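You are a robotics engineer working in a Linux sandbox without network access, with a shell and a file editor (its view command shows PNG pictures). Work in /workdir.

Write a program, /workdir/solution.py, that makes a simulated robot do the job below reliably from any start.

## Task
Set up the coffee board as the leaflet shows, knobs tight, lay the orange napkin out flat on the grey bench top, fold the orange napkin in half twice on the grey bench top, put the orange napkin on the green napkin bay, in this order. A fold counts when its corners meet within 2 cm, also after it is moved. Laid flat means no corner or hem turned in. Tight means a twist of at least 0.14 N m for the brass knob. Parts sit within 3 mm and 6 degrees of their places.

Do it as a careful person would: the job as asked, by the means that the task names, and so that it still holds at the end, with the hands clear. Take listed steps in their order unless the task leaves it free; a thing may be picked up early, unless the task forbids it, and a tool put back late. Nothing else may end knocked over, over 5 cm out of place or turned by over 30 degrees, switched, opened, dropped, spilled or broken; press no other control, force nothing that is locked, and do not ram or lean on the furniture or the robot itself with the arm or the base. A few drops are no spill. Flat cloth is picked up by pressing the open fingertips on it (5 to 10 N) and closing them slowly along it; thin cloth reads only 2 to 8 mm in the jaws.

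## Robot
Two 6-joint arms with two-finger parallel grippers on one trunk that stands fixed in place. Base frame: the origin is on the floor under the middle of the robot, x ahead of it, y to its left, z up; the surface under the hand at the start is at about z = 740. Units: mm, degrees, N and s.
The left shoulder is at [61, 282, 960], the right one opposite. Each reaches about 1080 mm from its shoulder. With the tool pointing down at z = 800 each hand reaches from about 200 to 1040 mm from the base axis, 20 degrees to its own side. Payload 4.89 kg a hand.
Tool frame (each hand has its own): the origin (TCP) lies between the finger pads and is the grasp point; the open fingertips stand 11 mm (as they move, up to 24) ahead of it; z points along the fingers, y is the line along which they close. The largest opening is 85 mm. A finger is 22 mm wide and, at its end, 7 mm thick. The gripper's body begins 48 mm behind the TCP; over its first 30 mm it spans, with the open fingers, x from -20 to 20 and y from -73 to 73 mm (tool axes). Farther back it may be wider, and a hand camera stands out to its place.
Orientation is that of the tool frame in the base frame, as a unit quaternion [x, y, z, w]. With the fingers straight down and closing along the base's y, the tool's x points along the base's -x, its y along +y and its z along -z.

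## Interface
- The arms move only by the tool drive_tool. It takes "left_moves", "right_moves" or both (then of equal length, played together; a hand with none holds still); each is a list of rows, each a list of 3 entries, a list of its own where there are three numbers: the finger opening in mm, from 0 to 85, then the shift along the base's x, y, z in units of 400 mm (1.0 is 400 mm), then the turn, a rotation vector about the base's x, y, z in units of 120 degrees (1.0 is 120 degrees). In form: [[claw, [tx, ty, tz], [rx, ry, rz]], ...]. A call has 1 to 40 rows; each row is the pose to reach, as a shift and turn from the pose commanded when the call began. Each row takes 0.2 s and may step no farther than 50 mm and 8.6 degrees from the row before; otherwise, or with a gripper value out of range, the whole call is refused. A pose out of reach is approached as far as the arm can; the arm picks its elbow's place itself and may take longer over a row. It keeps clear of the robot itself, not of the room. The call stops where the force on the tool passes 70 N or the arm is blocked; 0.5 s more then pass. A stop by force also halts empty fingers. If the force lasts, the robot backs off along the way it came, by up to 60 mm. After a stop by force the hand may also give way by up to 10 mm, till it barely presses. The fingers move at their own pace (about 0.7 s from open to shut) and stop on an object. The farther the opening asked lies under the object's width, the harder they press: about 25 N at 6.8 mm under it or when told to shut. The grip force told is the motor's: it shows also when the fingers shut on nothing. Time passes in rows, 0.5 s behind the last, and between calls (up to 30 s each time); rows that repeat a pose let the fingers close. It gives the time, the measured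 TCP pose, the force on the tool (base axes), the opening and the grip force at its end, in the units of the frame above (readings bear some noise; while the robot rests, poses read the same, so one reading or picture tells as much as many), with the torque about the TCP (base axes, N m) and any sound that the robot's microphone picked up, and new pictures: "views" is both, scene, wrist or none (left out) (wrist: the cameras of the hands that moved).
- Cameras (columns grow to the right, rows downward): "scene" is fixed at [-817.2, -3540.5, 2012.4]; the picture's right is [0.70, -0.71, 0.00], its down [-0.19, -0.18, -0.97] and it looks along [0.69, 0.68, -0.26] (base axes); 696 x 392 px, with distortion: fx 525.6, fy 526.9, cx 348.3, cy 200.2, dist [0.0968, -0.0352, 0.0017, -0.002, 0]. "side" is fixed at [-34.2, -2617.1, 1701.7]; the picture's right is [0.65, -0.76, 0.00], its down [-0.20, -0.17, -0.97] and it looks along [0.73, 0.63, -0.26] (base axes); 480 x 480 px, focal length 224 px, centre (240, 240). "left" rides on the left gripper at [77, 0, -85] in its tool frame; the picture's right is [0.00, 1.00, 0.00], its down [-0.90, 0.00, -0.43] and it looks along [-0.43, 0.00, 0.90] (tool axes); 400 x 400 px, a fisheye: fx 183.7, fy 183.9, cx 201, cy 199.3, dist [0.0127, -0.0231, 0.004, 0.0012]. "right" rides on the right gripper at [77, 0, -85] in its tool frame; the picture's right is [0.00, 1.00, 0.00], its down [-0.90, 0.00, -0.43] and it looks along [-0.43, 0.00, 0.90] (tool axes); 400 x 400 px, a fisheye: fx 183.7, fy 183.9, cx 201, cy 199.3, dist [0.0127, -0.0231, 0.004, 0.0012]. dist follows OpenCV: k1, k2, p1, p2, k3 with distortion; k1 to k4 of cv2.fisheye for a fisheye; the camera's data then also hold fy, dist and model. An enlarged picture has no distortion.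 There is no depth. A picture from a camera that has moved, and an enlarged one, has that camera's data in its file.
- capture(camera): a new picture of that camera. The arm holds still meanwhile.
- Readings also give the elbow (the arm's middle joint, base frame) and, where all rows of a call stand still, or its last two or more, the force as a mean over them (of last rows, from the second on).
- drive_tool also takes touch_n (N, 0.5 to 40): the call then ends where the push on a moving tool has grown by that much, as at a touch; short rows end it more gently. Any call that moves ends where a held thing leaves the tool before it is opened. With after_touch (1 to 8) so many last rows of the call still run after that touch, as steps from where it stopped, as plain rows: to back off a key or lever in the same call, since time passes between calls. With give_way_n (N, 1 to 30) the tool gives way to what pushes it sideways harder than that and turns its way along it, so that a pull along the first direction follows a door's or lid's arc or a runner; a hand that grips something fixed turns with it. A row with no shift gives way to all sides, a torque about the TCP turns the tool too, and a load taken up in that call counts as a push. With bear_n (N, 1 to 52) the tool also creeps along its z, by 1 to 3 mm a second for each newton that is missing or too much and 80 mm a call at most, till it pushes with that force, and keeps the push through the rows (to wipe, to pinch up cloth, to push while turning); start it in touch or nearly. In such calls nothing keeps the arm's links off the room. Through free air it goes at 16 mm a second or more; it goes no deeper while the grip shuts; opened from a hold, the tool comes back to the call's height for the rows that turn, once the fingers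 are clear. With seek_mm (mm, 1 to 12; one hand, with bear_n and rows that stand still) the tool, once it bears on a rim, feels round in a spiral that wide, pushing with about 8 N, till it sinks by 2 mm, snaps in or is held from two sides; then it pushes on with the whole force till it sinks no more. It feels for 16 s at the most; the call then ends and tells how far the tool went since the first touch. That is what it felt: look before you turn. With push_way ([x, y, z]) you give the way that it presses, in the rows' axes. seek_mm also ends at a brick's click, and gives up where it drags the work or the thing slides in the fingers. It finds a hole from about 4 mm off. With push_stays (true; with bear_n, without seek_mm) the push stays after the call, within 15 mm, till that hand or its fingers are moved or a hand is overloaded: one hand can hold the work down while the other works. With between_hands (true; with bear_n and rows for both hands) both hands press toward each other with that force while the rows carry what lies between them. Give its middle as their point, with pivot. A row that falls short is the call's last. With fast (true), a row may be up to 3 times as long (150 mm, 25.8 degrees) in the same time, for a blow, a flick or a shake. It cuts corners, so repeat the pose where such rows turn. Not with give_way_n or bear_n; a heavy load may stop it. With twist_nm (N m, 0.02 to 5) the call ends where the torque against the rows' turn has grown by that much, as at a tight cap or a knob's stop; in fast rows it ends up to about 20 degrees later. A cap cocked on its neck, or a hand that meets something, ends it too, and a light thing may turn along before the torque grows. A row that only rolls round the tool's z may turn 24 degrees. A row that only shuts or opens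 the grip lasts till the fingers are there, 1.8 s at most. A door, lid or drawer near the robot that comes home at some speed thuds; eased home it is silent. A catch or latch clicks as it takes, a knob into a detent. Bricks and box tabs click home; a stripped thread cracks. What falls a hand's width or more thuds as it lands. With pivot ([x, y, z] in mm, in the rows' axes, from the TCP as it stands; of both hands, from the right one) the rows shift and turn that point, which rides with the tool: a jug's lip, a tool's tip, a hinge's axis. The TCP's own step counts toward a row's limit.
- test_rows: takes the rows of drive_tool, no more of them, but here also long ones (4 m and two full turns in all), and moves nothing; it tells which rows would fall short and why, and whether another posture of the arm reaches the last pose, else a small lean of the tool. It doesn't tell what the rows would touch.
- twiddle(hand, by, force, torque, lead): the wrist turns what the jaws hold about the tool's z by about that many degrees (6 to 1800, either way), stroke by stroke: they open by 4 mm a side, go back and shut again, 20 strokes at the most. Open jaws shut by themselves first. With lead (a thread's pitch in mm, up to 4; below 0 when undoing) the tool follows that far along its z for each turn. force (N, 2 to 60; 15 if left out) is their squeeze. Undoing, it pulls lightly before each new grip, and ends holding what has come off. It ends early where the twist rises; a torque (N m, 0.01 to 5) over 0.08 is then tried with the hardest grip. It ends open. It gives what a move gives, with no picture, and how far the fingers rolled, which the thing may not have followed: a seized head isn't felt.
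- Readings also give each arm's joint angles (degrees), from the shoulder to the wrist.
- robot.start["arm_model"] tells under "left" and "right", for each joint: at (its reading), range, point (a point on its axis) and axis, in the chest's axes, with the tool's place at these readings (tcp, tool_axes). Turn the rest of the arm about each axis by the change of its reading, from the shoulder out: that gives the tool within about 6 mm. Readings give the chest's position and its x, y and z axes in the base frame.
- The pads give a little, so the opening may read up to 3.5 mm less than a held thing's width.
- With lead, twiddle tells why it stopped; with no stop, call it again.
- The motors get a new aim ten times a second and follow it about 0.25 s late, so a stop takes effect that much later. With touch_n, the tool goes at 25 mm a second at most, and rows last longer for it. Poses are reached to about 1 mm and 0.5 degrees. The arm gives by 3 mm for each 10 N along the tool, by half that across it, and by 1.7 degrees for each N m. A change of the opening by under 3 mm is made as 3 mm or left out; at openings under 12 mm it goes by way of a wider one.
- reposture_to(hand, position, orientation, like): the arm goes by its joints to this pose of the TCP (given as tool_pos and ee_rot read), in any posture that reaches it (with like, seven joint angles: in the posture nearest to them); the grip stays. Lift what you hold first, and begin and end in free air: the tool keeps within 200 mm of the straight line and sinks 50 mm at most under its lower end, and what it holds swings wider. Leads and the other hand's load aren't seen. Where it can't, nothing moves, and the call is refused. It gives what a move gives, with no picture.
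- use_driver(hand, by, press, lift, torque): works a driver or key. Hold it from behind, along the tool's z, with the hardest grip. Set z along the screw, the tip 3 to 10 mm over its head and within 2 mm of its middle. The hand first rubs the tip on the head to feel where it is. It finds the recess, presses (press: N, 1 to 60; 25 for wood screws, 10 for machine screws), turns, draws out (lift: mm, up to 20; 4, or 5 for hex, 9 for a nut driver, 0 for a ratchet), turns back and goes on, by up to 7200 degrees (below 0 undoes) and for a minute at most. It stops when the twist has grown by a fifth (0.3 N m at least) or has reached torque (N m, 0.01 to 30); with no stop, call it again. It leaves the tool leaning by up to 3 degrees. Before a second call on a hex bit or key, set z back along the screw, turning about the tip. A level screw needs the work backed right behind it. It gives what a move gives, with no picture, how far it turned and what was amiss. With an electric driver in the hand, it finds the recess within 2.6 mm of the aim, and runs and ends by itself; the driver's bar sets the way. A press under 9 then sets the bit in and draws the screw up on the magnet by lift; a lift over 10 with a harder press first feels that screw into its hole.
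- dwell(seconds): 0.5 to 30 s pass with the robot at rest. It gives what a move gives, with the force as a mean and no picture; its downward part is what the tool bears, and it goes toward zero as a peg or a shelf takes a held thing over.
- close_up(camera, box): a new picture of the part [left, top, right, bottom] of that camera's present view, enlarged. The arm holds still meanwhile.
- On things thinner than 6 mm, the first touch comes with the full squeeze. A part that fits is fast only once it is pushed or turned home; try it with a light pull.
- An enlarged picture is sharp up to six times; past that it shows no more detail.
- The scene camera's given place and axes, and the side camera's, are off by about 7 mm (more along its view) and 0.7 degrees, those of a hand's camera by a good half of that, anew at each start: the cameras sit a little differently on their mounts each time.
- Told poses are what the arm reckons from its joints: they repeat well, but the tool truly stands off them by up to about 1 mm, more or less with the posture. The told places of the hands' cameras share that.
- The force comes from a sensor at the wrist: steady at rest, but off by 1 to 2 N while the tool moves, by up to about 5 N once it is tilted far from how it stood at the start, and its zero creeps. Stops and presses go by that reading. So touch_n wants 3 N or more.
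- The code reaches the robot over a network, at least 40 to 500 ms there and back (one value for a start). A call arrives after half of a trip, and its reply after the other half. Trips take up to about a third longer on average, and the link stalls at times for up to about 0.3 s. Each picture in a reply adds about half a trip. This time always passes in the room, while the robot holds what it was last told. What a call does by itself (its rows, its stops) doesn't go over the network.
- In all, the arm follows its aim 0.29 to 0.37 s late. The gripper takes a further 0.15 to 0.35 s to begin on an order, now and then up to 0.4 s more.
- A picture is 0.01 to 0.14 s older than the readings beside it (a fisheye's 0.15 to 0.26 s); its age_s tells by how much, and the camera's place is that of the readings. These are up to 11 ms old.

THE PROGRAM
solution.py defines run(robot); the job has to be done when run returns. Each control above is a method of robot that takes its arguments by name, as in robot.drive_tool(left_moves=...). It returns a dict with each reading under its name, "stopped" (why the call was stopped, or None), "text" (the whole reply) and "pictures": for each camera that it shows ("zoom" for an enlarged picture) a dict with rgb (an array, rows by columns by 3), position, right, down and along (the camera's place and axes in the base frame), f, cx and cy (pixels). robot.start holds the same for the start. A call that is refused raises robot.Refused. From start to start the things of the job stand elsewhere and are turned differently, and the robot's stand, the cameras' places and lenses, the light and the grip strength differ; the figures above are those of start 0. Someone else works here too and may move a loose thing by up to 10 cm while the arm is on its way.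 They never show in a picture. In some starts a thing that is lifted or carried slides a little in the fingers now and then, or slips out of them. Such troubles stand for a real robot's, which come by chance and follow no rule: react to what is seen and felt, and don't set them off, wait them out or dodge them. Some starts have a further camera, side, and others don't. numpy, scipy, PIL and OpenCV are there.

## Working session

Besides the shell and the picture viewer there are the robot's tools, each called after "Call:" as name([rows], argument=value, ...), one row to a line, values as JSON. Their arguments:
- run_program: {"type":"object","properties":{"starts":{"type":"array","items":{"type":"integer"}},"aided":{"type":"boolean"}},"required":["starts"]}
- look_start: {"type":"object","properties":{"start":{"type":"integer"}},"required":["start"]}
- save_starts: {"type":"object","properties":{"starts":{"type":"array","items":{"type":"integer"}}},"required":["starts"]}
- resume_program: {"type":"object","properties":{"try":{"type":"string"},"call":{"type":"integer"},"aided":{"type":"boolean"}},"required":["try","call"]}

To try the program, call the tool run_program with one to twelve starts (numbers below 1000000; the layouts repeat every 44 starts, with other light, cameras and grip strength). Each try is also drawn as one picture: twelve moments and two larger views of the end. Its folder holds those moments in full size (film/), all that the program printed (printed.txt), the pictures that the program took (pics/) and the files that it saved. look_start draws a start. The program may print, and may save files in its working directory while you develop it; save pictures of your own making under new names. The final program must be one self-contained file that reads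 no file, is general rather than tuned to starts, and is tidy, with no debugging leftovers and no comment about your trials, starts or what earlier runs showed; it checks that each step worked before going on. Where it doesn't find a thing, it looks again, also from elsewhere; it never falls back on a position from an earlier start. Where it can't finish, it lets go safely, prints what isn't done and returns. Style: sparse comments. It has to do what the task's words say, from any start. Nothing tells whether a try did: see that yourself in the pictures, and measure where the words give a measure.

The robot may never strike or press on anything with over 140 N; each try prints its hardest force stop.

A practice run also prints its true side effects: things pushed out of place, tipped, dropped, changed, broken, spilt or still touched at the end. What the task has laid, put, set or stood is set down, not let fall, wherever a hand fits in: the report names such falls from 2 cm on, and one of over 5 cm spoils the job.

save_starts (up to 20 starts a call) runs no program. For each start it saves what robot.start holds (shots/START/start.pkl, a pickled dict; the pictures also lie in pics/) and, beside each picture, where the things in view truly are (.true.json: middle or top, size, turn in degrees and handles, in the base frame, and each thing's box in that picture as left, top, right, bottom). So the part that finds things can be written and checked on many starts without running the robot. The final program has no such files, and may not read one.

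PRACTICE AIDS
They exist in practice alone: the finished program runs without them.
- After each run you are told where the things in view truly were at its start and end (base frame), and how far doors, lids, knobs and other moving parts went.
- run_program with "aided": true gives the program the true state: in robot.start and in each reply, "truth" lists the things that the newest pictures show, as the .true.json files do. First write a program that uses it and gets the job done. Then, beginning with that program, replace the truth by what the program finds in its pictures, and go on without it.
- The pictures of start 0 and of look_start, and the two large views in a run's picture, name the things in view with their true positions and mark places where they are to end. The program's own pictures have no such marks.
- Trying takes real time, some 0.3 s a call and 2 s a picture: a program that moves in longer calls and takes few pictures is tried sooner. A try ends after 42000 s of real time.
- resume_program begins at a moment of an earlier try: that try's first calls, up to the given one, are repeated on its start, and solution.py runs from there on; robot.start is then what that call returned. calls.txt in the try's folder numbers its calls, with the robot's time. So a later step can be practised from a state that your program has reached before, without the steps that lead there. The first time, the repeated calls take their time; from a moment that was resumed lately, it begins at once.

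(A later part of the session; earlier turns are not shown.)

View /workdir/dev/m3.png

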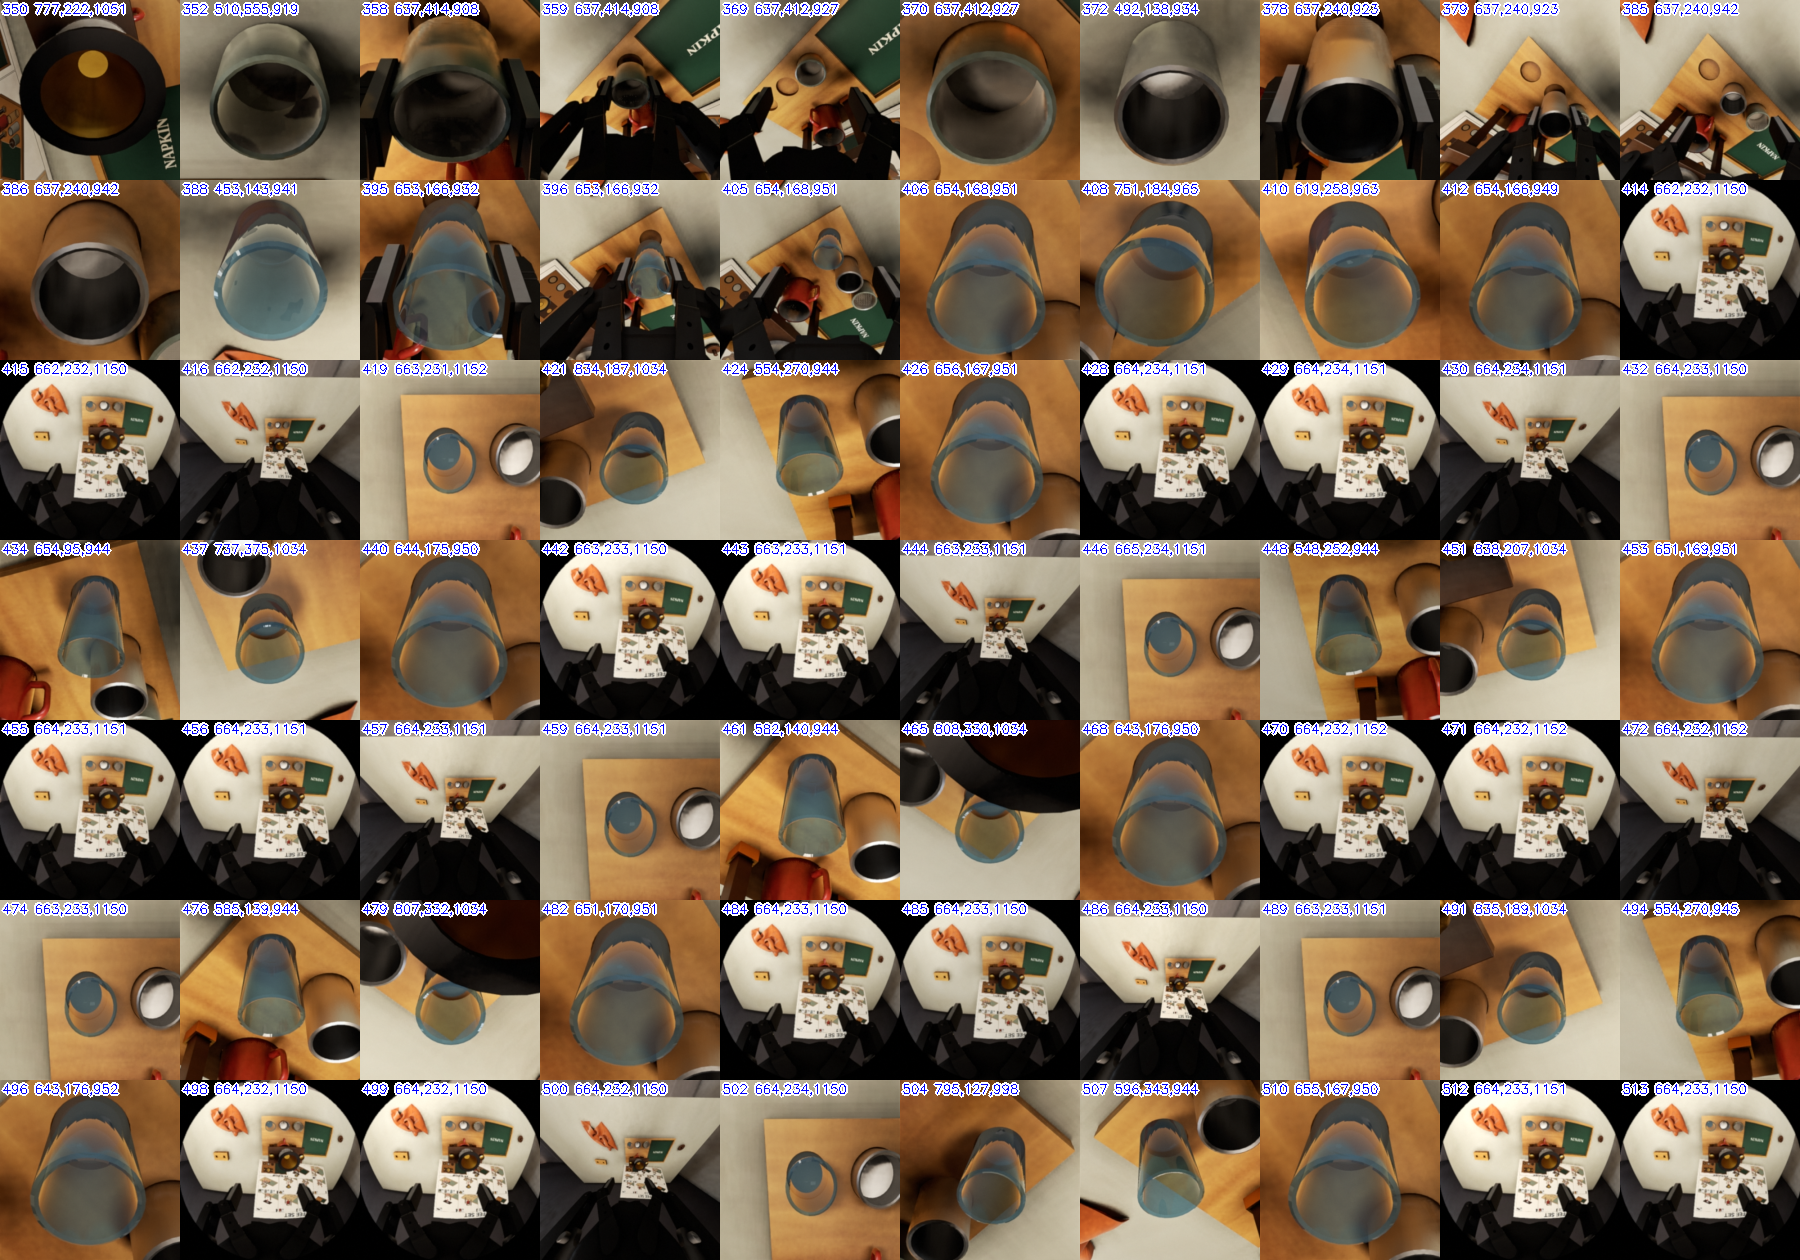

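```bash
cd /workdir; cat src/g_board.py
```

```text
# ---------------------------------------------------------------- handling rigid parts

SLANTS = (0, 8, -8, 15, -15, 22, -22)


def clearing(kind):
    """The opening with which the fingers pass the thing."""
    return min(85.0, kind.width + 14)


def holds(hand, kind):
    return hand.claw < kind.width and abs(hand.width - kind.width + 1.0) < 3.5


def tool(hand):
    return Place(hand.pos, hand.rot)


def grip_point(scene, kind, place, turn):
    inset = min(15.0, (kind.height - kind.depth) / 2)
    centre = place.world(kind.aside + (kind.depth + inset) * UP)
    pos = centre - frame(*turn).apply((tip(kind.width) - inset) * UP)
    lean, floor = np.radians(abs(turn[1])), BENCH + 1.5
    if place.lean > 12 and kind.upright is not BRIDGE:
        # Beside a fallen thing, the fingertips must stay above whatever lies lower than its axis.
        tips = pos + frame(*turn).apply(dots((-11, 11), np.linspace(-1, 1, 7) * (clearing(kind) / 2 + 13), tip(kind.width)))
        for other in [other for other in scene.things if other.place.lean < 3]:
            tops = (other.place.pos[2] + other.kind.solids[:, 5])[other.gaps(tips)[0].min(0) < 3]
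            floor = max([floor, *tops[tops < centre[2] - 3] + 0.8])
        if (norm((scene.cloth - pos)[:, :2]) < kind.width / 2 + 22).any():
            floor = max(floor, kind.hull(place)[:, 2].min() + 5)
    return at(pos, max(pos[2], floor + tip(kind.width) * np.cos(lean) + 11 * np.sin(lean)))


def grips(scene, hand, thing, place, tilts=(0,), spare=12):
    """The ways in which the hand can hold the thing at this place, as (cost, side, turn, tilt against its axis)."""
    kind, ways = thing.kind, []
    facing = place.yaw if kind.period or place.lean < 1 else heading(place.axis)
    for side, flip, tilt in itertools.product(kind.sides or range(0, 180, 15), (0, 180), tilts):
        yaw = wrap(facing + side + flip)
        turn, askew = (yaw, wrap(tilt + place.tilt(yaw))), abs(place.axis @ way(yaw + 90))
        if kind.upright is BRIDGE and askew > 0.1:
            turn, askew = turn_of(place.rot * frame(side + flip, tilt)), 0.0
        pos = grip_point(scene, kind, place, turn)
        if askew < (0.4 if kind.width < 60 else 0.1) and abs(turn[1]) < 53 and hand.reaches(pos, turn, spare) and hand.reaches(pos + 70 * UP, turn, 1):
            points = body(hand, pos, turn, clearing(kind))
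            cost = scene.crowding(points, [thing]) + 8 * scene.on_cloth(points) * (abs(turn[1]) > 25)
            for miss in thing.missed if place is thing.place else ():
                alike = (frame(*miss).inv() * frame(*turn)).as_matrix().diagonal()
                cost += (alike[2] > 0.95) * ((alike[1] > 0.95) + 1.5 * (abs(alike[1]) > 0.95))
            if cost < np.inf:
                ways.append((cost + abs(turn[1]) / 150 + (yaw / 600) ** 2 + 20 * askew ** 2, side + flip, turn, tilt))
    return ways


def pairing(kind, takes, puts):
    """The cheapest way to take and put with one grip, as (cost, turn to take, turn to put)."""
    pairs = [(take[0] + put[0], take[2], put[2]) for take in takes for put in puts
             if take[3] == put[3] and (not kind.period or abs(wrap(take[1] - put[1], kind.period)) < 1)]
    return min(pairs, default=(np.inf,))


def free_spots(scene, thing, hand, yaw):
    """Bare spots of the bench where the hand could stand the thing, the near and roomy first."""
    spots = Grid((scene.front + 50, -300), (900, 760), 20).points(BENCH).reshape(-1, 3)
    room = scene.room_for(thing, spots, yaw)
    order = np.argsort(norm(spots - thing.place.pos) / 25 - np.minimum(room, 50))
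    return [spots[k] for k in order if room[k] > 6 and hand.reaches(spots[k] + 100 * UP, (0, 0), 30)]


def cheapest(options):
    best = min(options, key=lambda option: option[0], default=[np.inf])
    return best[1:] if best[0] < np.inf else None


def route(scene, thing, goal):
    """The grips, hand and place for the next leg; a thing beyond one hand's reach goes by a free spot on the bench."""
    kind, hands, tilts = thing.kind, scene.bot.hands, (0, 15, -15, 30, -30, 42, -42)
    puts = {hand: grips(scene, hand, thing, goal, spare=25) for hand in hands}
    options = [(*pairing(kind, grips(scene, hand, thing, thing.place), puts[hand]), hand, goal) for hand in hands]
    for hand in hands if min(option[0] for option in options) > 1.6 else ():
        takes = grips(scene, hand, thing, thing.place, tilts)
        leaning, tried = {take[3] for take in sorted(takes)[:8]}, []
        if takes and kind is not KNOB:
            cost, *turns = pairing(kind, takes, grips(scene, hand, thing, goal, tilts[1:5], 25))
            options.append((cost + 1.0, *turns, hand, goal))
        for spot in free_spots(scene, thing, hand, goal.yaw) if takes else ():
            rest = Place(spot, goal.yaw)
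            if len(tried) < 5 and all(norm(spot - other) > 35 for other in tried):
                onward = min(pairing(kind, grips(scene, last, thing, rest, spare=25), puts[last])[0] for last in hands)
                if onward < np.inf:
                    cost, *turns = pairing(kind, takes, grips(scene, hand, thing, rest, leaning))
                    options.append((cost + onward + (2.5 if kind is POST else 0.6), *turns, hand, rest))
                    tried.append(spot)
    return cheapest(options)


def righting(scene, thing, goal):
    """The grips, hand and place that stand a fallen thing up, or else lay it where that can be done."""
    kind, options = thing.kind, []
    standing, lying = (np.outer((1, -1), tilts).ravel() for tilts in ((15, 30, 38, 45, 52), (70, 90, 110, 133)))
    for hand in scene.bot.hands:
        takes, spots = grips(scene, hand, thing, thing.place, [0, *standing, *lying]), []
        for spot in free_spots(scene, thing, hand, goal.yaw) if takes else ():
            spots += [spot] * (len(spots) < 6 and all(norm(spot - other) > 70 for other in spots))
        rests = [(0, Place(spot, goal.yaw)) for spot in spots] + [(-2, goal)] * (kind is POST)
        for spot, yaw, lean in itertools.product(spots, (90, -90), kind.upright.leans[1:2]):
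            rest = Place(spot, yaw) * resting(kind, lean)
            if scene.room(kind.hull(rest), [thing]).min() > 5:
                rests += [(3 + min(grips(scene, hand, thing, rest, standing), default=[np.inf])[0], rest)]
        for extra, rest in rests:
            cost, *turns = pairing(kind, takes, grips(scene, hand, thing, rest, {take[3] for take in takes}, 25))
            options.append((cost + extra + norm(rest.pos - thing.place.pos) / 1500, *turns, hand, rest))
    return cheapest(options)


def lower(hand, goal, turn, step=5.0, touch=5.0):
    """Down to the goal, ending early at a touch; tells how much of the way is left."""
    if "left the tool" in (hand.go((goal, turn), step=step, touch_n=touch)["stopped"] or ""):
        raise Trouble("the held thing slipped out")
    return hand.pos[2] - goal[2]


def take(scene, hand, thing, turn):
    """Looks at the thing from just above, grips and lifts it; False where it has to be planned anew."""
    kind = thing.kind
    pos, rise = grip_point(scene, kind, thing.place, turn), kind.height - kind.depth + 32
    back = -frame(*turn).apply(UP) if turn[2:] or kind is BRIDGE_END else UP
    travel(scene, hand, pos + rise * back, turn, 85)
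    place = pinpoint(hand, kind, thing.place, 8, True)
    if place is None:
        refind(scene, thing)
        return False
    log(' seen', kind.name, place.pos, 'moved', place.pos - thing.place.pos, versus(scene.bot, kind.name, place))  #dev
    turned = wrap(place.yaw - thing.place.yaw) if kind.period else 0.0
    moved, thing.place = norm(place.pos - thing.place.pos), place
    if moved > 4 or abs(turned) > 8:
        return False
    turn = (turn[0] + turned, *turn[1:])
    pos = grip_point(scene, kind, place, turn)
    guarded(hand.go((pos + (rise - 22) * back, turn, clearing(kind)), (None,), (None,)))
    if lower(hand, pos, turn) < 2.5:
        hand.grip(max(kind.width - 8, 0))
    log(' gripped', kind.name, hand.width, hand.pos - pos, hand.force, scene.bot.now[hand.name + '_grasp_force'])  #dev
    if not holds(hand, kind):
        thing.missed.append(turn)
        withdraw(hand, kind)
        return False
    thing.held = tool(hand).inverse() * place
    axis, centred = thing.held.axis, thing.held.pos - thing.held.world(kind.aside) * [0, 1, 0]
    thing.gripped = thing.held = Place(centred, Rot.from_rotvec(np.cross(axis, axis * [1, 0, 1])) * thing.held.rot)
    guarded(hand.go((hand.pos + 28 * UP,), step=10))
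    return True


def withdraw(hand, kind):
    hand.grip(clearing(kind))
    guarded(hand.go((hand.pos + (kind.height - kind.depth + 32) * UP,), (None, None, 85), (None,), (None,), step=20))


def check_hold(hand, thing, most=12):
    """Measures how the thing sits in the fingers now, for it may have slid down in them by up to so much more."""
    kind, first, last = thing.kind, tool(hand) * thing.gripped, tool(hand) * thing.held
    if not holds(hand, kind):
        raise Trouble(f"the {kind.name} slipped out")
    view = close_up(hand, np.r_[kind.hull(last, 6), kind.hull(last) - most * UP, kind.hull(last) + 4 * UP])
    starts = [Place(first.pos - by * UP, first.rot) for by in range(-9 * (kind is POST), 19, 3)]
    starts += [Place(last.pos - by * UP, last.rot) for by in np.arange(0, most, 3)]
    slack, axes = [0.7, 0.5, 1.2, 1, 1.2, 3 * (kind is MUG)], tool(hand)
    if kind is LID:
        # Held by its short knob, it tips between the pads where its plug meets the rim.
        slack, axes = [0.15, 0.3, 1.2, 0.3, 2.5, 0], tool(hand) * Place((tip(kind.width) - 5) * UP)
        starts += [axes * Place(np.zeros(3), Rot.from_euler("y", by, degrees=True)) * axes.inverse() * last for by in (-9, -5, 5, 9)]
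    places = [fit(kind.edges, start, [view], slack, (2, 1.2, 0.7, 0.5), axes) for start in starts]
    thing.place = max(places, key=lambda place: support(kind.edges, place, view) - min(norm(place.pos - last.pos), 14) / 200)
    if support(kind.edges, thing.place, view) < 0.62 and most < min(kind.height - kind.depth, 34):
        return check_hold(hand, thing, min(kind.height - kind.depth, 34))
    keep('held_' + kind.name.replace(' ', '_'), view, (thing.place.pos, thing.place.rot.as_quat()))  #dev
    log(' held', kind.name, hand.width, 'change', thing.place.pos - first.pos, (thing.place.rot * first.rot.inv()).as_rotvec(degrees=True), support(kind.edges, thing.place, view), versus(hand.bot, kind.name, thing.place))  #dev
    thing.held = tool(hand).inverse() * thing.place


def aim(thing, goal, yaw):
    """The tool pose, near this yaw, that brings the held thing level onto the goal."""
    axis = thing.held.rot.apply(UP)
    tilt = wrap(np.degrees(np.arctan2(-axis[0], -axis[2])) + goal.tilt(yaw))
    if thing.kind.period:
        yaw += wrap(goal.yaw - Place(np.zeros(3), frame(yaw, tilt) * thing.held.rot).yaw, thing.kind.period)
    return goal.pos - frame(yaw, tilt).apply(thing.held.pos), (yaw, tilt)


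def hover(scene, hand, thing, goal, yaw, height):
    pos, turn = aim(thing, goal, yaw)
    travel(scene, hand, pos + height * UP, turn, load=thing)
    check_hold(hand, thing)


def descend(hand, thing, goal, entry):
    """Lets the held thing down until it bears; tells how far above the goal it then stands."""
    pos, turn = aim(thing, goal, hand.turn[0])
    level = max(hand.pos[2] + 3, pos[2] + entry + 3)
    guarded(hand.go((at(hand.pos, level),), (at(pos, level), turn), (None,)))
    if level < pos[2] + entry + 6 or lower(hand, pos + (entry + 4) * UP, turn) < 2:
        for _ in range(3):
            if entry and norm((hand.pos - pos)[:2]) > 0.25:
                hand.shift(at(pos - hand.pos, 0), 2)
        lower(hand, pos - 5 * UP, turn, 0.8 if entry in range(1, 20) else 1.5, 3.5)
    if hand.pos[2] - pos[2] > entry + 2 or thing.kind is LID:
        check_hold(hand, thing, np.clip(hand.pos[2] - pos[2] - entry + 6, 12, 36))
    thing.place = tool(hand) * thing.held
    log(' down', thing.kind.name, thing.place.pos - goal.pos, hand.force, versus(hand.bot, thing.kind.name, thing.place))  #dev
    return thing.place.pos[2] - goal.pos[2]


def hemmed_in(hand):
    """Whether the held thing meets a wall on either side, as it does in its socket."""
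    across, forces = hand.rot.apply([0, 1, 0]), []
    hand.shift(3 * UP, 2)
    for by in (2, -4, 2):
        hand.shift(by * across, 3)
        hand.shift([0, 0, 0], 2)
        forces.append(hand.force @ across)
    hand.shift(-2 * UP, 2)
    log(' hemmed', np.array(forces))  #dev
    return abs(forces[1] - forces[0]) > 2


def set_down(scene, hand, thing, rest, yaw):
    """Stands the held thing on a bare spot of the bench."""
    for attempt in range(5):
        hover(scene, hand, thing, rest, yaw, 40)
        scene.note_cloth(picture(hand))
        if scene.room_for(thing, rest.pos, rest.yaw) > 0:
            if descend(hand, thing, rest, 0) < (3 if rest.lean < 1 else 12) or attempt > 1:
                if rest.lean < 1:
                    thing.kind, thing.place = thing.kind.upright, Place(at(thing.place.pos, BENCH), thing.place.yaw)
                thing.missed = []
                return withdraw(hand, thing.kind)
            scene.cloth = np.r_[scene.cloth, [rest.pos]]
        rest, yaw = next_spot(scene, hand, thing), hand.turn[0]
    raise Lost(f"there is no bare spot for the {thing.kind.name}")


def next_spot(scene, hand, thing):
    """A bare place for the held thing: upright if the hand can manage that, else as it lies in the fingers."""
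    kind, place, spots = thing.kind, thing.place, free_spots(scene, thing, hand, thing.place.yaw)
    foot = place.pos - at(kind.middle(place), kind.hull(place)[:, 2].min())
    for rest in [Place(spot, place.yaw) for spot in spots] + [Place(spot + foot, place.rot) for spot in spots]:
        pos, turn = aim(thing, rest, hand.turn[0])
        if hand.reaches(pos, turn) and scene.crowding(body(hand, pos + 3 * UP, turn, clearing(kind)), [thing]) < 1:
            if scene.room(kind.hull(rest), [thing]).min() > 3:
                return rest
    raise Lost(f"there is no bare spot for the {kind.name}")


def check_board(scene, hand):
    """Where the board lies as seen from the hand's present pose."""
    board = scene.one(BOARD)
    view = close_up(hand, board.place.world(dots((-15, 200), (-105, 105), 16)))
    place = fit(BOARD.edges, board.place, [view], doubt(BOARD, 2, 1, 1, 0.2), (5, 3, 2, 1.2, 0.8, 0.5))
    keep('board', view, (place.pos, place.rot.as_quat()))  #dev
    log(' board', place.pos - board.place.pos, place.yaw - board.place.yaw, place.lean, support(BOARD.edges, place, view))  #dev
    if support(BOARD.edges, place, view) < (0.22 if norm(place.pos - board.place.pos) < 2.5 else 0.35):
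        return None
    place = Place(at(place.pos, BENCH), place.yaw)
    if norm(place.pos - board.place.pos) > 1.5:
        scene.move_board(place)
    return place


def offset_of(hand, edges, place):
    """How far a part that is to take another stands off its place on the board."""
    points = place.world(np.concatenate([edge(place.local(hand.pos)) for edge in edges])[:, 0])
    view = close_up(hand, points[:, None] + ring(np.zeros(3), 12, 4))
    starts = [Place(place.pos + shift, place.rot) for shift in (np.zeros(3), *ring(np.zeros(3), 1.8, 6))]
    found = max((fit(edges, start, [view], [1.5, 1.5, 0, 0, 0, 0], (1.5, 1, 0.7, 0.5)) for start in starts),
                key=lambda found: support(edges, found, view) - norm(found.pos - place.pos) / 40)
    keep('guide', view, (found.pos, found.rot.as_quat()))  #dev
    log(' guide', found.pos - place.pos, support(edges, found, view))  #dev
    return (found.pos - place.pos) * (support(edges, found, view) > 0.5)


def insert(scene, hand, thing, seat, yaw, entry, guide):
    """Carries the held thing over its seat and feels for the way in; tells whether it went home."""
    kind = thing.kind
    pecks = sorted(dots(range(-3, 4), range(-2, 3), 0), key=lambda peck: np.hypot(peck[0], 1.6 * peck[1]))
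    for attempt in range(4):
        hover(scene, hand, thing, scene.one(BOARD).place * seat, yaw, entry + 32)
        board, yaw = check_board(scene, hand), hand.turn[0]
        if board is None:
            return False
        goal = board * seat
        if guide is not None:
            goal.pos += offset_of(hand, STUD if guide.kind is POST else guide.kind.edges, board * guide.seat)
        for peck in [pecks[max(attempt - 1, 0)]] if kind is KNOB else pecks[:11 + 8 * attempt]:
            nudge = spin(yaw).apply(peck) * (0.8 if kind in (POST, LID) else 1.3)
            left = descend(hand, thing, Place(goal.pos + nudge, goal.rot), entry)
            if kind is LID and thing.place.lean > 3.5:
                continue
            if left < np.clip(entry / 2 - 1.5, 2, 10) and (kind is not POST or hemmed_in(hand)):
                log(' in', kind.name, attempt, peck)  #dev
                return True
            if not entry / 2 < left < entry + 3:
                break
        if kind is KNOB:
            # It may have caught the thread, and would then pull the post out.
            guarded(hand.go((None, (yaw + 60, hand.turn[1]))))
        if abs(hand.turn[1]) > 35:
            break
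    return False


def screw_down(hand):
    """Turns a knob that sits on its stud until it is tight."""
    for _ in range(7):
        reply = hand.bot.call("twiddle", hand=hand.name, by=1800, force=20, torque=0.2, lead=1.0)
        hand.claw, hand.turn[0] = hand.width, heading(hand.rot.apply([-1, 0, 0]))
        log(' twiddle', reply['stopped'], reply.get('fingers rolled'), hand.pos, reply.get('sound'))  #dev
        said = reply["stopped"] or ""
        twist = re.search(r"about (\d+\.\d+) N m", said)
        if "torque asked for" in said or twist and float(twist[1]) > 0.165:
            return
        if "nothing" in said:
            raise Trouble("the knob came off its stud")
    print("Not confirmed: one knob did not reach the full twist.")


def sits_right(scene, hand, thing, goal):
    """Looks at a part that has been let go, if need be from more sides; a cocked lid can seem level from one."""
    kind, proofs = thing.kind, 0
    thing.place = goal
    for swing in (0, 80, -160):
        if swing:
            turn = (hand.turn[0] + swing, 0)
            travel(scene, hand, within_reach(hand, goal.pos + (kind.height + 70) * UP, turn), turn, 85)
        place = pinpoint(hand, kind, goal, 5, True)
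        if place is not None:
            log(' after', kind.name, place.pos - goal.pos, wrap(place.yaw - goal.yaw, kind.period or 1), versus(scene.bot, kind.name, goal))  #dev
            thing.place = place
            proofs += norm(place.pos - goal.pos) < 2.6 and abs(wrap(place.yaw - goal.yaw, kind.period or 1)) < 5 and place.lean < 4
            if proofs > (kind is LID):
                return True
            if place.lean > 7:
                break
    return False


def relocate(scene, thing, rests):
    """Stands a thing on the handiest of these places; one that comes to lie otherwise meanwhile is left to the caller."""
    kind, lying, tilts = thing.kind.upright, thing.kind, SLANTS if thing.kind is BRIDGE_END else (0, 15, 30)
    for _ in range(6):
        if thing.kind is not lying:
            return
        takes = {hand: grips(scene, hand, thing, thing.place, tilts) for hand in scene.bot.hands}
        plan = cheapest([(*pairing(kind, takes[hand], grips(scene, hand, thing, rest, tilts)), hand, rest)
                         for hand in scene.bot.hands for rest in rests])
        if plan is None:
            break
        taking, putting, hand, rest = plan
        try:
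            park(scene, hand.other)
            if take(scene, hand, thing, taking):
                thing.home = thing.home or thing.place
                set_down(scene, hand, thing, rest, putting[0])
                thing.place = pinpoint(hand, kind, thing.place, 8, True) or thing.place
                log('relocated', kind.name, thing.place.pos, thing.place.yaw, 'for', rest.pos, rest.yaw, 'from', thing.home.pos, thing.home.yaw)  #dev
                if norm(thing.place.pos - rest.pos) < 15:
                    return
        except Trouble:
            log(' trouble', why())  #dev
            make_safe(scene, hand, thing, rest)
    raise Lost(f"the {kind.name} could not be moved")


def draw_out(scene, thing):
    """Takes a thing that is hemmed in by whatever sticks out, a knob also by its faces, and lays it farther off as it lies."""
    kind, bearing, options = thing.kind, heading(thing.place.axis), []
    hull, middle = kind.hull(thing.place), kind.middle(thing.place)
    nips = [(thing.place.world(share * kind.height * UP), bearing, kind.width) for share in (0.1, 0.3, 0.5, 0.7)]
    nips += [(middle + by * way(bearing + 90), bearing + 90, kind.height) for by in (0, -7, 7) if kind.upright is KNOB]
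    upright = not 12 < thing.place.lean < 168
    if upright:
        nips = [(at(middle, hull[:, 2].max() - 2) + 7 * way(yaw), yaw, kind.width) for yaw in range(0, 360, 45)]
    for hand in scene.bot.hands:
        shifts = [spot - at(middle, hull[:, 2].min()) for spot in free_spots(scene, thing, hand, 0)[:60]]
        shifts = sorted(shifts, key=lambda shift: norm(shift) / 20 - min(scene.room(hull + shift, [thing]).min(), 70))[:1]
        for shift, (point, yaw, width), skew, tilt, sink in itertools.product(shifts, nips, (0, 15, 165, 180, 195, 345), SLANTS, (10, 6, 2)):
            turn = (wrap(yaw + skew), tilt)
            pos = point - frame(*turn).apply((tip(width) - sink) * UP)
            if all(hand.reaches(point, turn) for point in (pos, pos + 70 * UP, pos + shift)):
                cost = scene.crowding(body(hand, pos, turn, width + 8), [thing]) + norm(point - middle) / kind.height - sink / 10
                options.append((cost + (abs(tilt) + abs(wrap(skew, 180))) / 40, hand, pos, turn, width, shift, point))
    if cheapest(options) is None:
        return False
    hand, pos, turn, width, shift, point = cheapest(options)
    log('draw out', kind.name, hand.name, pos, turn, width, shift)  #dev
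    try:
        park(scene, hand.other)
        travel(scene, hand, pos + 50 * UP, turn, width + 8)
        if lower(hand, pos, turn) < 4 and hand.grip(width - 10) > width - 8:
            thing.held = thing.gripped = tool(hand).inverse() * thing.place
            guarded(hand.go((hand.pos + at(2.5 * upright * (point - middle), 28),), step=10))
            travel(scene, hand, pos + shift + 35 * UP, turn, load=thing)
            lower(hand, pos + shift - 4 * UP, turn, 2.5, 3.5)
            thing.place, thing.missed = tool(hand) * thing.held, []
        withdraw(hand, kind)
    except Trouble:
        log(' trouble', why())  #dev
        make_safe(scene, hand, thing, Place(pos + shift))
    refind(scene, thing)
    return True


def make_room(scene, thing):
    """Stands the nearest loose part farther off, so that the fingers can get at the thing; the bridge itself is lifted out by an end."""
    if thing.place.lean > 12 and thing.kind.width < 60 and draw_out(scene, thing):
        return
    hull, fast = thing.kind.hull(thing.place), [BOARD, LEAFLET, POST] + [HOLDER] * (thing.kind is POST)
    loose = [other for other in scene.things if other is not thing and other.seat is None
             and other.kind not in fast and other.gaps(hull)[0].min() < 50]
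    if thing.kind.upright is BRIDGE:
        kind, thing.kind = thing.kind, BRIDGE_END
        ends = [thing.place * Place(np.zeros(3), by) for by in (0, 180)]
        end = cheapest([(grip[0], end) for end in ends for hand in scene.bot.hands for grip in grips(scene, hand, thing, end, SLANTS)])
        thing.kind, thing.place, loose = (BRIDGE_END, end[0], [thing]) if end else (kind, thing.place, loose)
    if not loose:
        if thing.kind.width < 60 and draw_out(scene, thing):
            return
        raise Lost(f"neither hand can get at the {thing.kind.name}")
    other = min(loose, key=lambda other: other.gaps(hull)[0].min() - other.kind.height / 4)
    spots = [[spot for spot in free_spots(scene, other, hand, other.place.yaw) if norm(spot - hull).min() > 110] for hand in scene.bot.hands]
    log('make room', other.kind.name)  #dev
    relocate(scene, other, [Place(spot, other.place.yaw) for own in spots for spot in own[:12:3]])


def install(scene, thing, seat, entry, guide=None, final=None):
    """Brings one part to its seat on the board; entry is how deep it goes in, guide the part that takes it."""
    kind, hand, upset = thing.kind.upright, scene.bot.left, False
    for _ in range(32):
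        try:
            goal = scene.one(BOARD).place * seat
            if upset and make_safe(scene, hand, thing, goal) and kind is not KNOB:
                thing.seat = seat
                return
            upset = False
            plan = (righting if thing.kind is not kind or thing.place.lean > 12 else route)(scene, thing, goal)
            if plan is None:
                make_room(scene, thing)
                continue
            taking, putting, hand, rest = plan
            log('route', kind.name, hand.name, np.array(taking), np.array(putting), 'relay' if rest is not goal else '', rest.pos, round(rest.lean))  #dev
            park(scene, hand.other)
            if not take(scene, hand, thing, taking):
                continue
            if rest is not goal:
                set_down(scene, hand, thing, rest, putting[0])
            elif not insert(scene, hand, thing, seat, putting[0], entry, guide):
                set_down(scene, hand, thing, next_spot(scene, hand, thing), hand.turn[0])
                recheck_board(scene, hand)
            else:
                if kind is KNOB:
                    screw_down(hand)
                withdraw(hand, kind)
                board = check_board(scene, hand) or scene.one(BOARD).place
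                if sits_right(scene, hand, thing, board * (final or seat)) or kind is KNOB:
                    thing.seat = final or seat
                    return
        except Trouble:
            log(' trouble', why(), hand.width, hand.pos, [x for x in true(scene.bot, {v: k for k, v in _NM.items()}[kind.name])])  #dev
            upset = True
    raise Lost(f"the {kind.name} could not be put in its place")


def make_safe(scene, hand, thing, goal):
    """After a mishap: stands down what the hand still holds and gets clear; tells whether the thing fell into its place."""
    hand.turn[0] = heading(hand.rot.apply([0, 1, 0])) - 90
    if thing.held is not None and holds(hand, thing.kind):
        thing.place = tool(hand) * thing.held
        set_down(scene, hand, thing, next_spot(scene, hand, thing), hand.turn[0])
    else:
        back = at(thing.place.pos - hand.pos, 0)
        astray = hand.claw < thing.kind.width and norm(back) > 25
        withdraw(hand, thing.kind)
        if norm((hand.pos - goal.pos)[:2]) < 25 and thing.kind is thing.kind.upright:
            if sits_right(scene, hand, thing, goal):
                return True
            if thing.place is goal:
                refind(scene, thing)
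        elif astray:
            thing.place = Place(at(hand.pos + unit(back) * min(norm(back) / 2, 120), BENCH))
            refind(scene, thing)
    return False


def recheck_board(scene, hand):
    """Finds the board anew, and moves its parts along with it."""
    board = scene.one(BOARD)
    look_over(scene, hand, board.place.pos - [60, 0, 0])
    chart = Chart(picture(hand), Grid.around(board.place.pos, 380, 2.0))
    _, guess = chart.search(BOARD, Grid.around(board.place.pos, 120, 3.0), yaws=board.place.yaw + np.arange(-12, 13, 3.0))[0]
    view = close_up(hand, np.r_[BOARD.hull(guess, 15), BOARD.hull(board.place)])
    places = [fit(BOARD.edges, start, [view], doubt(BOARD, 6), (7, 5, 3, 2, 1.2, 0.8)) for start in (guess, board.place)]
    place = max(places, key=lambda place: support(BOARD.edges, place, view))
    log(' recheck', guess.pos - board.place.pos, place.pos - board.place.pos, place.yaw - board.place.yaw, support(BOARD.edges, place, view))  #dev
    if support(BOARD.edges, place, view) > 0.4:
        scene.move_board(place)


def set_up_board(scene):
    """The leaflet's steps: posts, mug, bridge, knobs, dripper, filter, the three pots, the lid."""
    def seat(xy, z):
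        return Place(at(xy, z))

    posts = sorted(scene.all(POST), key=lambda post: -post.place.pos[1])
    for post, socket in zip(posts, SOCKETS):
        install(scene, post, seat(socket, 8), 19)
    install(scene, scene.one(MUG), seat(WELLS["mug"], 8), 8)
    install(scene, scene.one(BRIDGE), seat(WELLS["mug"], 118), 20)
    for knob, post, socket in zip(scene.all(KNOB), posts, SOCKETS):
        install(scene, knob, seat(socket, 134.4), 4, post, seat(socket, 128))
    install(scene, scene.one(DRIPPER), seat(WELLS["mug"], 116.5), 12, scene.one(BRIDGE))
    install(scene, scene.one(FILTER), seat(WELLS["mug"], 136), 42)
    for kind in (SUGAR, MILK, GLASS):
        install(scene, scene.one(kind), seat(WELLS[kind.name], 8), 8)
    install(scene, scene.one(LID), seat(WELLS["sugar pot"], 41.7), 7, scene.one(SUGAR))
```

```bash
cd /workdir; cat src/f_moves.py src/a_core.py
```

```text
# ---------------------------------------------------------------- moving about

def within_reach(hand, pos, turn):
    pos = np.array(pos, float)
    for _ in range(80):
        if hand.posture(pos, frame(*turn))[0] > 4:
            break
        pos += 5 * unit(at(hand.base - pos, 0)) * (1 if norm((pos - hand.base)[:2]) > 600 else -1)
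    return pos


def guarded(reply):
    if reply["stopped"]:
        raise Trouble(f"a move was stopped: {reply['stopped']}")


def way_to(scene, hand, goal, turn, opening=None, load=None):
    """Stops that lead up, across and down to the goal, no higher than the things on the way demand."""
    start, goal = hand.pos, np.asarray(goal, float)
    turns = np.array((list(turn) + [0.0, 0.0])[:3]) + dots((0, 10, -10), (0,), 0)
    turn = hand.unwound(start, hand.turn, goal, min(turns, key=lambda turn: abs(hand.posture(goal, frame(*turn))[1]) > 171))
    level = 0.0
    for s in np.linspace(0, 1, int(max(norm((goal - start)[:2]) / 15, np.abs(turn - hand.turn).max() / 10)) + 2):
        pos, lean = at(start + (goal - start) * s, 900), hand.turn + (turn - hand.turn) * s
        level = max(level, 900 + scene.headroom(body(hand, pos, lean, max(hand.width, opening or 0)), [load]))
        if load is not None:
            slide = np.clip(load.kind.height - load.kind.depth, 18, 32)
            level = max(level, 900 + scene.headroom(load.kind.hull(Place(pos, frame(*lean)) * load.held), [load], slide))
    high = [at(start, max(level, start[2])), at(goal, max(level, goal[2]))]
    return [(within_reach(hand, high[0], hand.turn),), (within_reach(hand, high[1], turn), turn, opening), (goal,), (None,), (None,)]


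def travel(scene, hand, goal, turn, opening=None, load=None):
    guarded(hand.go(*way_to(scene, hand, goal, turn, opening, load)))
    if norm(hand.pos - goal) > 45:
        hand.turn[0] = heading(hand.rot.apply([0, 1, 0])) - 90
        raise Trouble(f"the {hand.name} hand did not get to its place")


def park(scene, hand):
    """Takes a hand out of the other's way."""
    spot = np.array([430.0, 90 + hand.side * 560, 1010.0])
    if norm(hand.pos - spot) > 30:
        travel(scene, hand, spot, (0, 0), 85)


def look_over(scene, hand, spot, yaw=0.0, z=1080.0):
    """Holds the camera high over a spot, or as near to that as the arm reaches."""
    park(scene, hand.other)
    turn = (yaw, np.interp(spot[0], (600, 700), (0, 10)))
    travel(scene, hand, within_reach(hand, at(spot, z) + 60 * way(yaw), turn), turn, 85)


def calibrate(scene, hand):
    """Finds how the camera really sits on the hand, from several views of the board."""
    board = scene.one(BOARD)
    park(scene, hand.other)
    middle, views = board.place.world([93, 0, 16]), []
    for yaw, offset in ((0, (-40, 60, 290)), (75, (10, 70, 190)), (150, (-70, 30, 240)), (-75, (-30, -110, 230)),
                        (0, (20, -90, 180)), (-150, (-90, -10, 210))):
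        pos = within_reach(hand, middle + offset, (yaw, 0))
        if hand.reaches(pos, (yaw, 0), 0):
            travel(scene, hand, pos, (yaw, 0), 85)
            views.append(close_up(hand, ring(middle, 125)))
            keep('cal', views[-1])  #dev
    for start in [board.place.pos, *ring(board.place.pos, 9, 6), *ring(board.place.pos, 18, 10)]:
        place = fit(BOARD.edges, Place(start, board.place.rot), views, [8, 8, 0, 0, 0, 2], (9, 7, 5, 4, 3, 2, 1.2, 0.8, 0.5), mount=True)
        log('calibrated', hand.name, hand.mount, place.pos, place.yaw, np.array([support(BOARD.edges, place, v) for v in views]))  #dev
        if np.mean([support(BOARD.edges, place, view) for view in views]) > 0.8:
            board.place = place
            return True
        hand.mount = np.zeros(6)
    return False


def find_all(scene, kinds=COUNTS):
    """Looks from one place after another until none of these kinds is missing."""
    left, right = scene.bot.hands
    spots = [(left, (700, 300), 0), (right, (780, -120), 0), (left, (600, 560), 20), (right, (620, -150), -20),
             (left, (620, 80), -20), (right, (850, 0), 50), (right, (850, -300), -50), (left, (800, 620), 40),
             (left, (520, 300), 0), (left, (560, 720), 0), (right, (520, -50), 0)]
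    for hand, spot, yaw in spots:
        if not set(kinds) & set(scene.missing()):
            break
        look_over(scene, hand, spot, yaw)
        scene.scan(hand, kinds)
    log('missing', [k.name for k in scene.missing() if k in kinds])  #dev


"""Sets up the coffee board, then flattens, folds and stows the napkin, by wrist cameras and touch."""
import itertools
import re

import cv2
import numpy as np
from scipy import ndimage
from scipy.spatial.transform import Rotation as Rot

UP = np.array([0.0, 0.0, 1.0])
DOWN = Rot.from_quat([0, 1, 0, 0])
BENCH = 740.0


class Trouble(Exception):
    """A step did not work, but may if it is tried again."""


class Lost(Exception):
    """The job cannot be finished."""


# ---------------------------------------------------------------- geometry

def norm(v):
    return np.linalg.norm(v, axis=-1)


def unit(v):
    v = np.asarray(v, float)
    return v / (norm(v)[..., None] + 1e-12)


def wrap(angle, period=360.0):
    return (angle + period / 2) % period - period / 2


def heading(v):
    return np.degrees(np.arctan2(v[1], v[0]))


def way(angle):
    a = np.radians(angle)
    return np.stack([np.cos(a), np.sin(a), np.zeros_like(a)], -1)


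def at(p, z):
    return np.array([p[0], p[1], z], float)


def spin(angle):
    return Rot.from_euler("z", angle, degrees=True)


def frame(yaw, tilt=0.0, roll=0.0):
    """Tool orientation: the camera faces yaw, and the fingers lean that way by tilt."""
    return spin(yaw) * Rot.from_euler("y", -tilt, degrees=True) * DOWN * spin(roll)


def turn_of(rot):
    """The yaw, tilt and roll of a leaning tool."""
    fingers = rot.apply(UP)
    turn = (heading(fingers), np.degrees(np.arccos(-fingers[2])))
    return *turn, heading((frame(*turn).inv() * rot).apply([1, 0, 0]))


# ---------------------------------------------------------------- arms

def tip(opening):
    """How far the fingertips stand ahead of the TCP."""
    return np.sqrt(57.15 ** 2 - (opening / 2 - 5) ** 2) - 32.2


class Hand:
    def __init__(self, bot, name):
        self.bot, self.name = bot, name
        self.side = 1 if name == "left" else -1
        model = bot.now["arm_model"][name]
        point, axis = np.array(model["point"]), np.array(model["axis"])
        self.base = point[0] + np.array(bot.now["chest position"])
        flat = point - np.outer(point @ axis[1], axis[1])
        self.span = norm(flat[3] - flat[1]) + norm(flat[4] - flat[3])
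        self.offset = abs((point[6] - point[0]) @ axis[1])
        self.link = abs((point[6] - point[5]) @ axis[5])
        self.length = abs((np.array(model["tcp"]) - point[5]) @ axis[6])
        self.turn = np.array([heading(self.rot.apply([-1, 0, 0])), 0.0, 0.0])
        self.claw, self.tare = 85.0, 0.0
        self.mount, self.white = np.zeros(6), None

    @property
    def pos(self):
        return np.array(self.bot.now[self.name + "_tool_pos"], float)

    @property
    def rot(self):
        return Rot.from_quat(self.bot.now[self.name + "_ee_rot"])

    @property
    def width(self):
        return self.bot.now[self.name + "_gripper_width"]

    @property
    def force(self):
        return np.array(self.bot.now[self.name + "_contact_force"], float)

    @property
    def other(self):
        return self.bot.right if self.side > 0 else self.bot.left

    def posture(self, pos, rot):
        """Reach to spare (mm), last joint's angle, wrist's side bend and the first wrist joint's place."""
        x, _, z = rot.as_matrix().T
        wrist = pos - self.length * z - self.base
        swing = heading(wrist) + self.side * np.degrees(np.arcsin(min(1.0, self.offset / norm(wrist[:2]))))
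        ahead, across = way(swing), way(swing + 90)
        link = unit(np.cross(z, across))
        joint = wrist - self.link * link
        stretch = np.hypot(joint @ ahead, joint[2])
        roll = np.degrees(np.arctan2(np.cross(-link, x) @ z, -link @ x))
        bend = np.degrees(np.arcsin(z @ across))
        return min(self.span - stretch, stretch - 230), roll, bend, self.base + joint - (joint @ across) * across

    def reaches(self, pos, turn, spare=6.0):
        slack, roll, bend, _ = self.posture(np.asarray(pos, float), frame(*turn))
        return slack > spare and abs(roll) < 170 and abs(bend) < 62

    def unwound(self, start, turn0, pos, turn):
        """The yaw to turn to, counted the way round that the last joint allows."""
        best = None
        for extra in (0, 360, -360):
            goal = np.array([turn0[0] + wrap(turn[0] - turn0[0]) + extra, turn[1], turn[2]])
            rolls = [self.posture(start + (pos - start) * s, frame(*(turn0 + (goal - turn0) * s)))[1]
                     for s in np.linspace(0, 1, 9)]
            worst = np.abs(np.degrees(np.unwrap(np.radians(rolls)))).max()
            if best is None or worst < best[0] - 1:
                best = (worst, goal)
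        return best[1]

    def plan(self, stops, step=48.0, rows=None):
        """Rows through the stops; a stop is (position, turn or None, opening or None)."""
        pos, turn, out = self.pos, self.turn.copy(), []
        lag = (self.rot * frame(*turn).inv()).as_rotvec()
        for k, stop in enumerate(stops):
            goal, aim, claw = (list(stop) + [None, None])[:3]
            goal = pos if goal is None else np.asarray(goal, float)
            aim = turn if aim is None else self.unwound(pos, turn, goal, (list(aim) + [0.0, 0.0])[:3])
            self.claw = self.claw if claw is None else float(np.clip(claw, 0, 85))
            change = np.abs(aim - turn)
            upright = max(abs(aim[1]), abs(turn[1])) < 1e-6 and norm(goal - pos) < 1e-6 and not lag.any()
            angle = np.hypot(change[0] + change[2], change[1]) + np.degrees(norm(lag))
            n = int(max(1, np.ceil(norm(goal - pos) / step), np.ceil(angle / (22 if upright else 8.3))))
            n = rows[k] if rows else n
            for s in np.arange(1, n + 1) / n:
                out.append((self.claw, pos + (goal - pos) * s,
                            Rot.from_rotvec(lag * (1 - s)) * frame(*(turn + (aim - turn) * s))))
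            pos, turn, lag = goal, aim, np.zeros(3)
        self.turn = turn
        return out

    def go(self, *stops, step=48.0, **options):
        return self.bot.drive({self: self.plan(stops, step)}, **options)

    def shift(self, by, rows=1, claw=None, **options):
        """A straight move counted from the commanded pose, for use in contact."""
        self.claw = self.claw if claw is None else float(np.clip(claw, 0, 85))
        moves = [[self.claw, list(np.asarray(by, float) * k / rows / 400), [0, 0, 0]] for k in range(1, rows + 1)]
        return self.bot.call("drive_tool", **{self.name + "_moves": moves}, **options)

    def grip(self, claw):
        self.shift([0, 0, 0], 2, claw)
        return self.width


class Bot:
    def __init__(self, robot):
        self.robot, self.now = robot, dict(robot.start)
        self.left, self.right = Hand(self, "left"), Hand(self, "right")
        self.hands, self.deadline = (self.left, self.right), 9000.0

    def call(self, name, **arguments):
        if self.now["time"] > self.deadline:
            self.deadline = np.inf
            raise Lost("it takes too long")
        try:
            reply = getattr(self.robot, name)(**arguments)
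        except self.robot.Refused as refusal:
            raise Trouble(f"the robot refused {name}: {refusal}") from refusal
        self.now.update(reply)
        trace(self, name, arguments, reply)  #dev
        return reply

    def drive(self, plans, on_cloth=False, **options):
        """Plays planned rows of one or both hands; cloth that brushes off a finger does not end the move."""
        base = {hand: (hand.pos, hand.rot) for hand in plans}
        total, first = max(len(rows) for rows in plans.values()), 0
        while True:
            moves, last = {hand: [] for hand in plans}, first
            while last < total and last - first < 40:
                rows = {hand: rows[min(last, len(rows) - 1)] for hand, rows in plans.items()}
                turns = {hand: (row[2] * base[hand][1].inv()).as_rotvec(degrees=True) for hand, row in rows.items()}
                if max(norm(t) for t in turns.values()) > 168:
                    break
                for hand, row in rows.items():
                    moves[hand].append([row[0], list((row[1] - base[hand][0]) / 400), list(turns[hand] / 120)])
                last += 1
            reply = self.call("drive_tool", **{hand.name + "_moves": rows for hand, rows in moves.items()}, **options)
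            brushed = re.search(r"row (\d+).*left the tool", reply["stopped"] or "")
            if on_cloth and brushed:
                first, base = min(first + int(brushed[1]), last) - 1, {hand: (hand.pos, hand.rot) for hand in plans}
            elif last >= total or reply["stopped"]:
                return reply
            else:
                first, base = last, {hand: rows[min(last, len(rows)) - 1][1:] for hand, rows in plans.items()}

    def together(self, left, right, step=48.0, **options):
        """Both hands pass their stops at the same moments."""
        counts = []
        for k in range(1, len(left) + 1):
            lengths = []
            for hand, stops in zip(self.hands, (left, right)):
                kept = hand.turn, hand.claw
                before = len(hand.plan(stops[:k - 1], step))
                hand.turn, hand.claw = kept
                lengths.append(len(hand.plan(stops[:k], step)) - before)
                hand.turn, hand.claw = kept
            counts.append(max(lengths))
        return self.drive({self.left: self.left.plan(left, rows=counts),
                           self.right: self.right.plan(right, rows=counts)}, **options)
```

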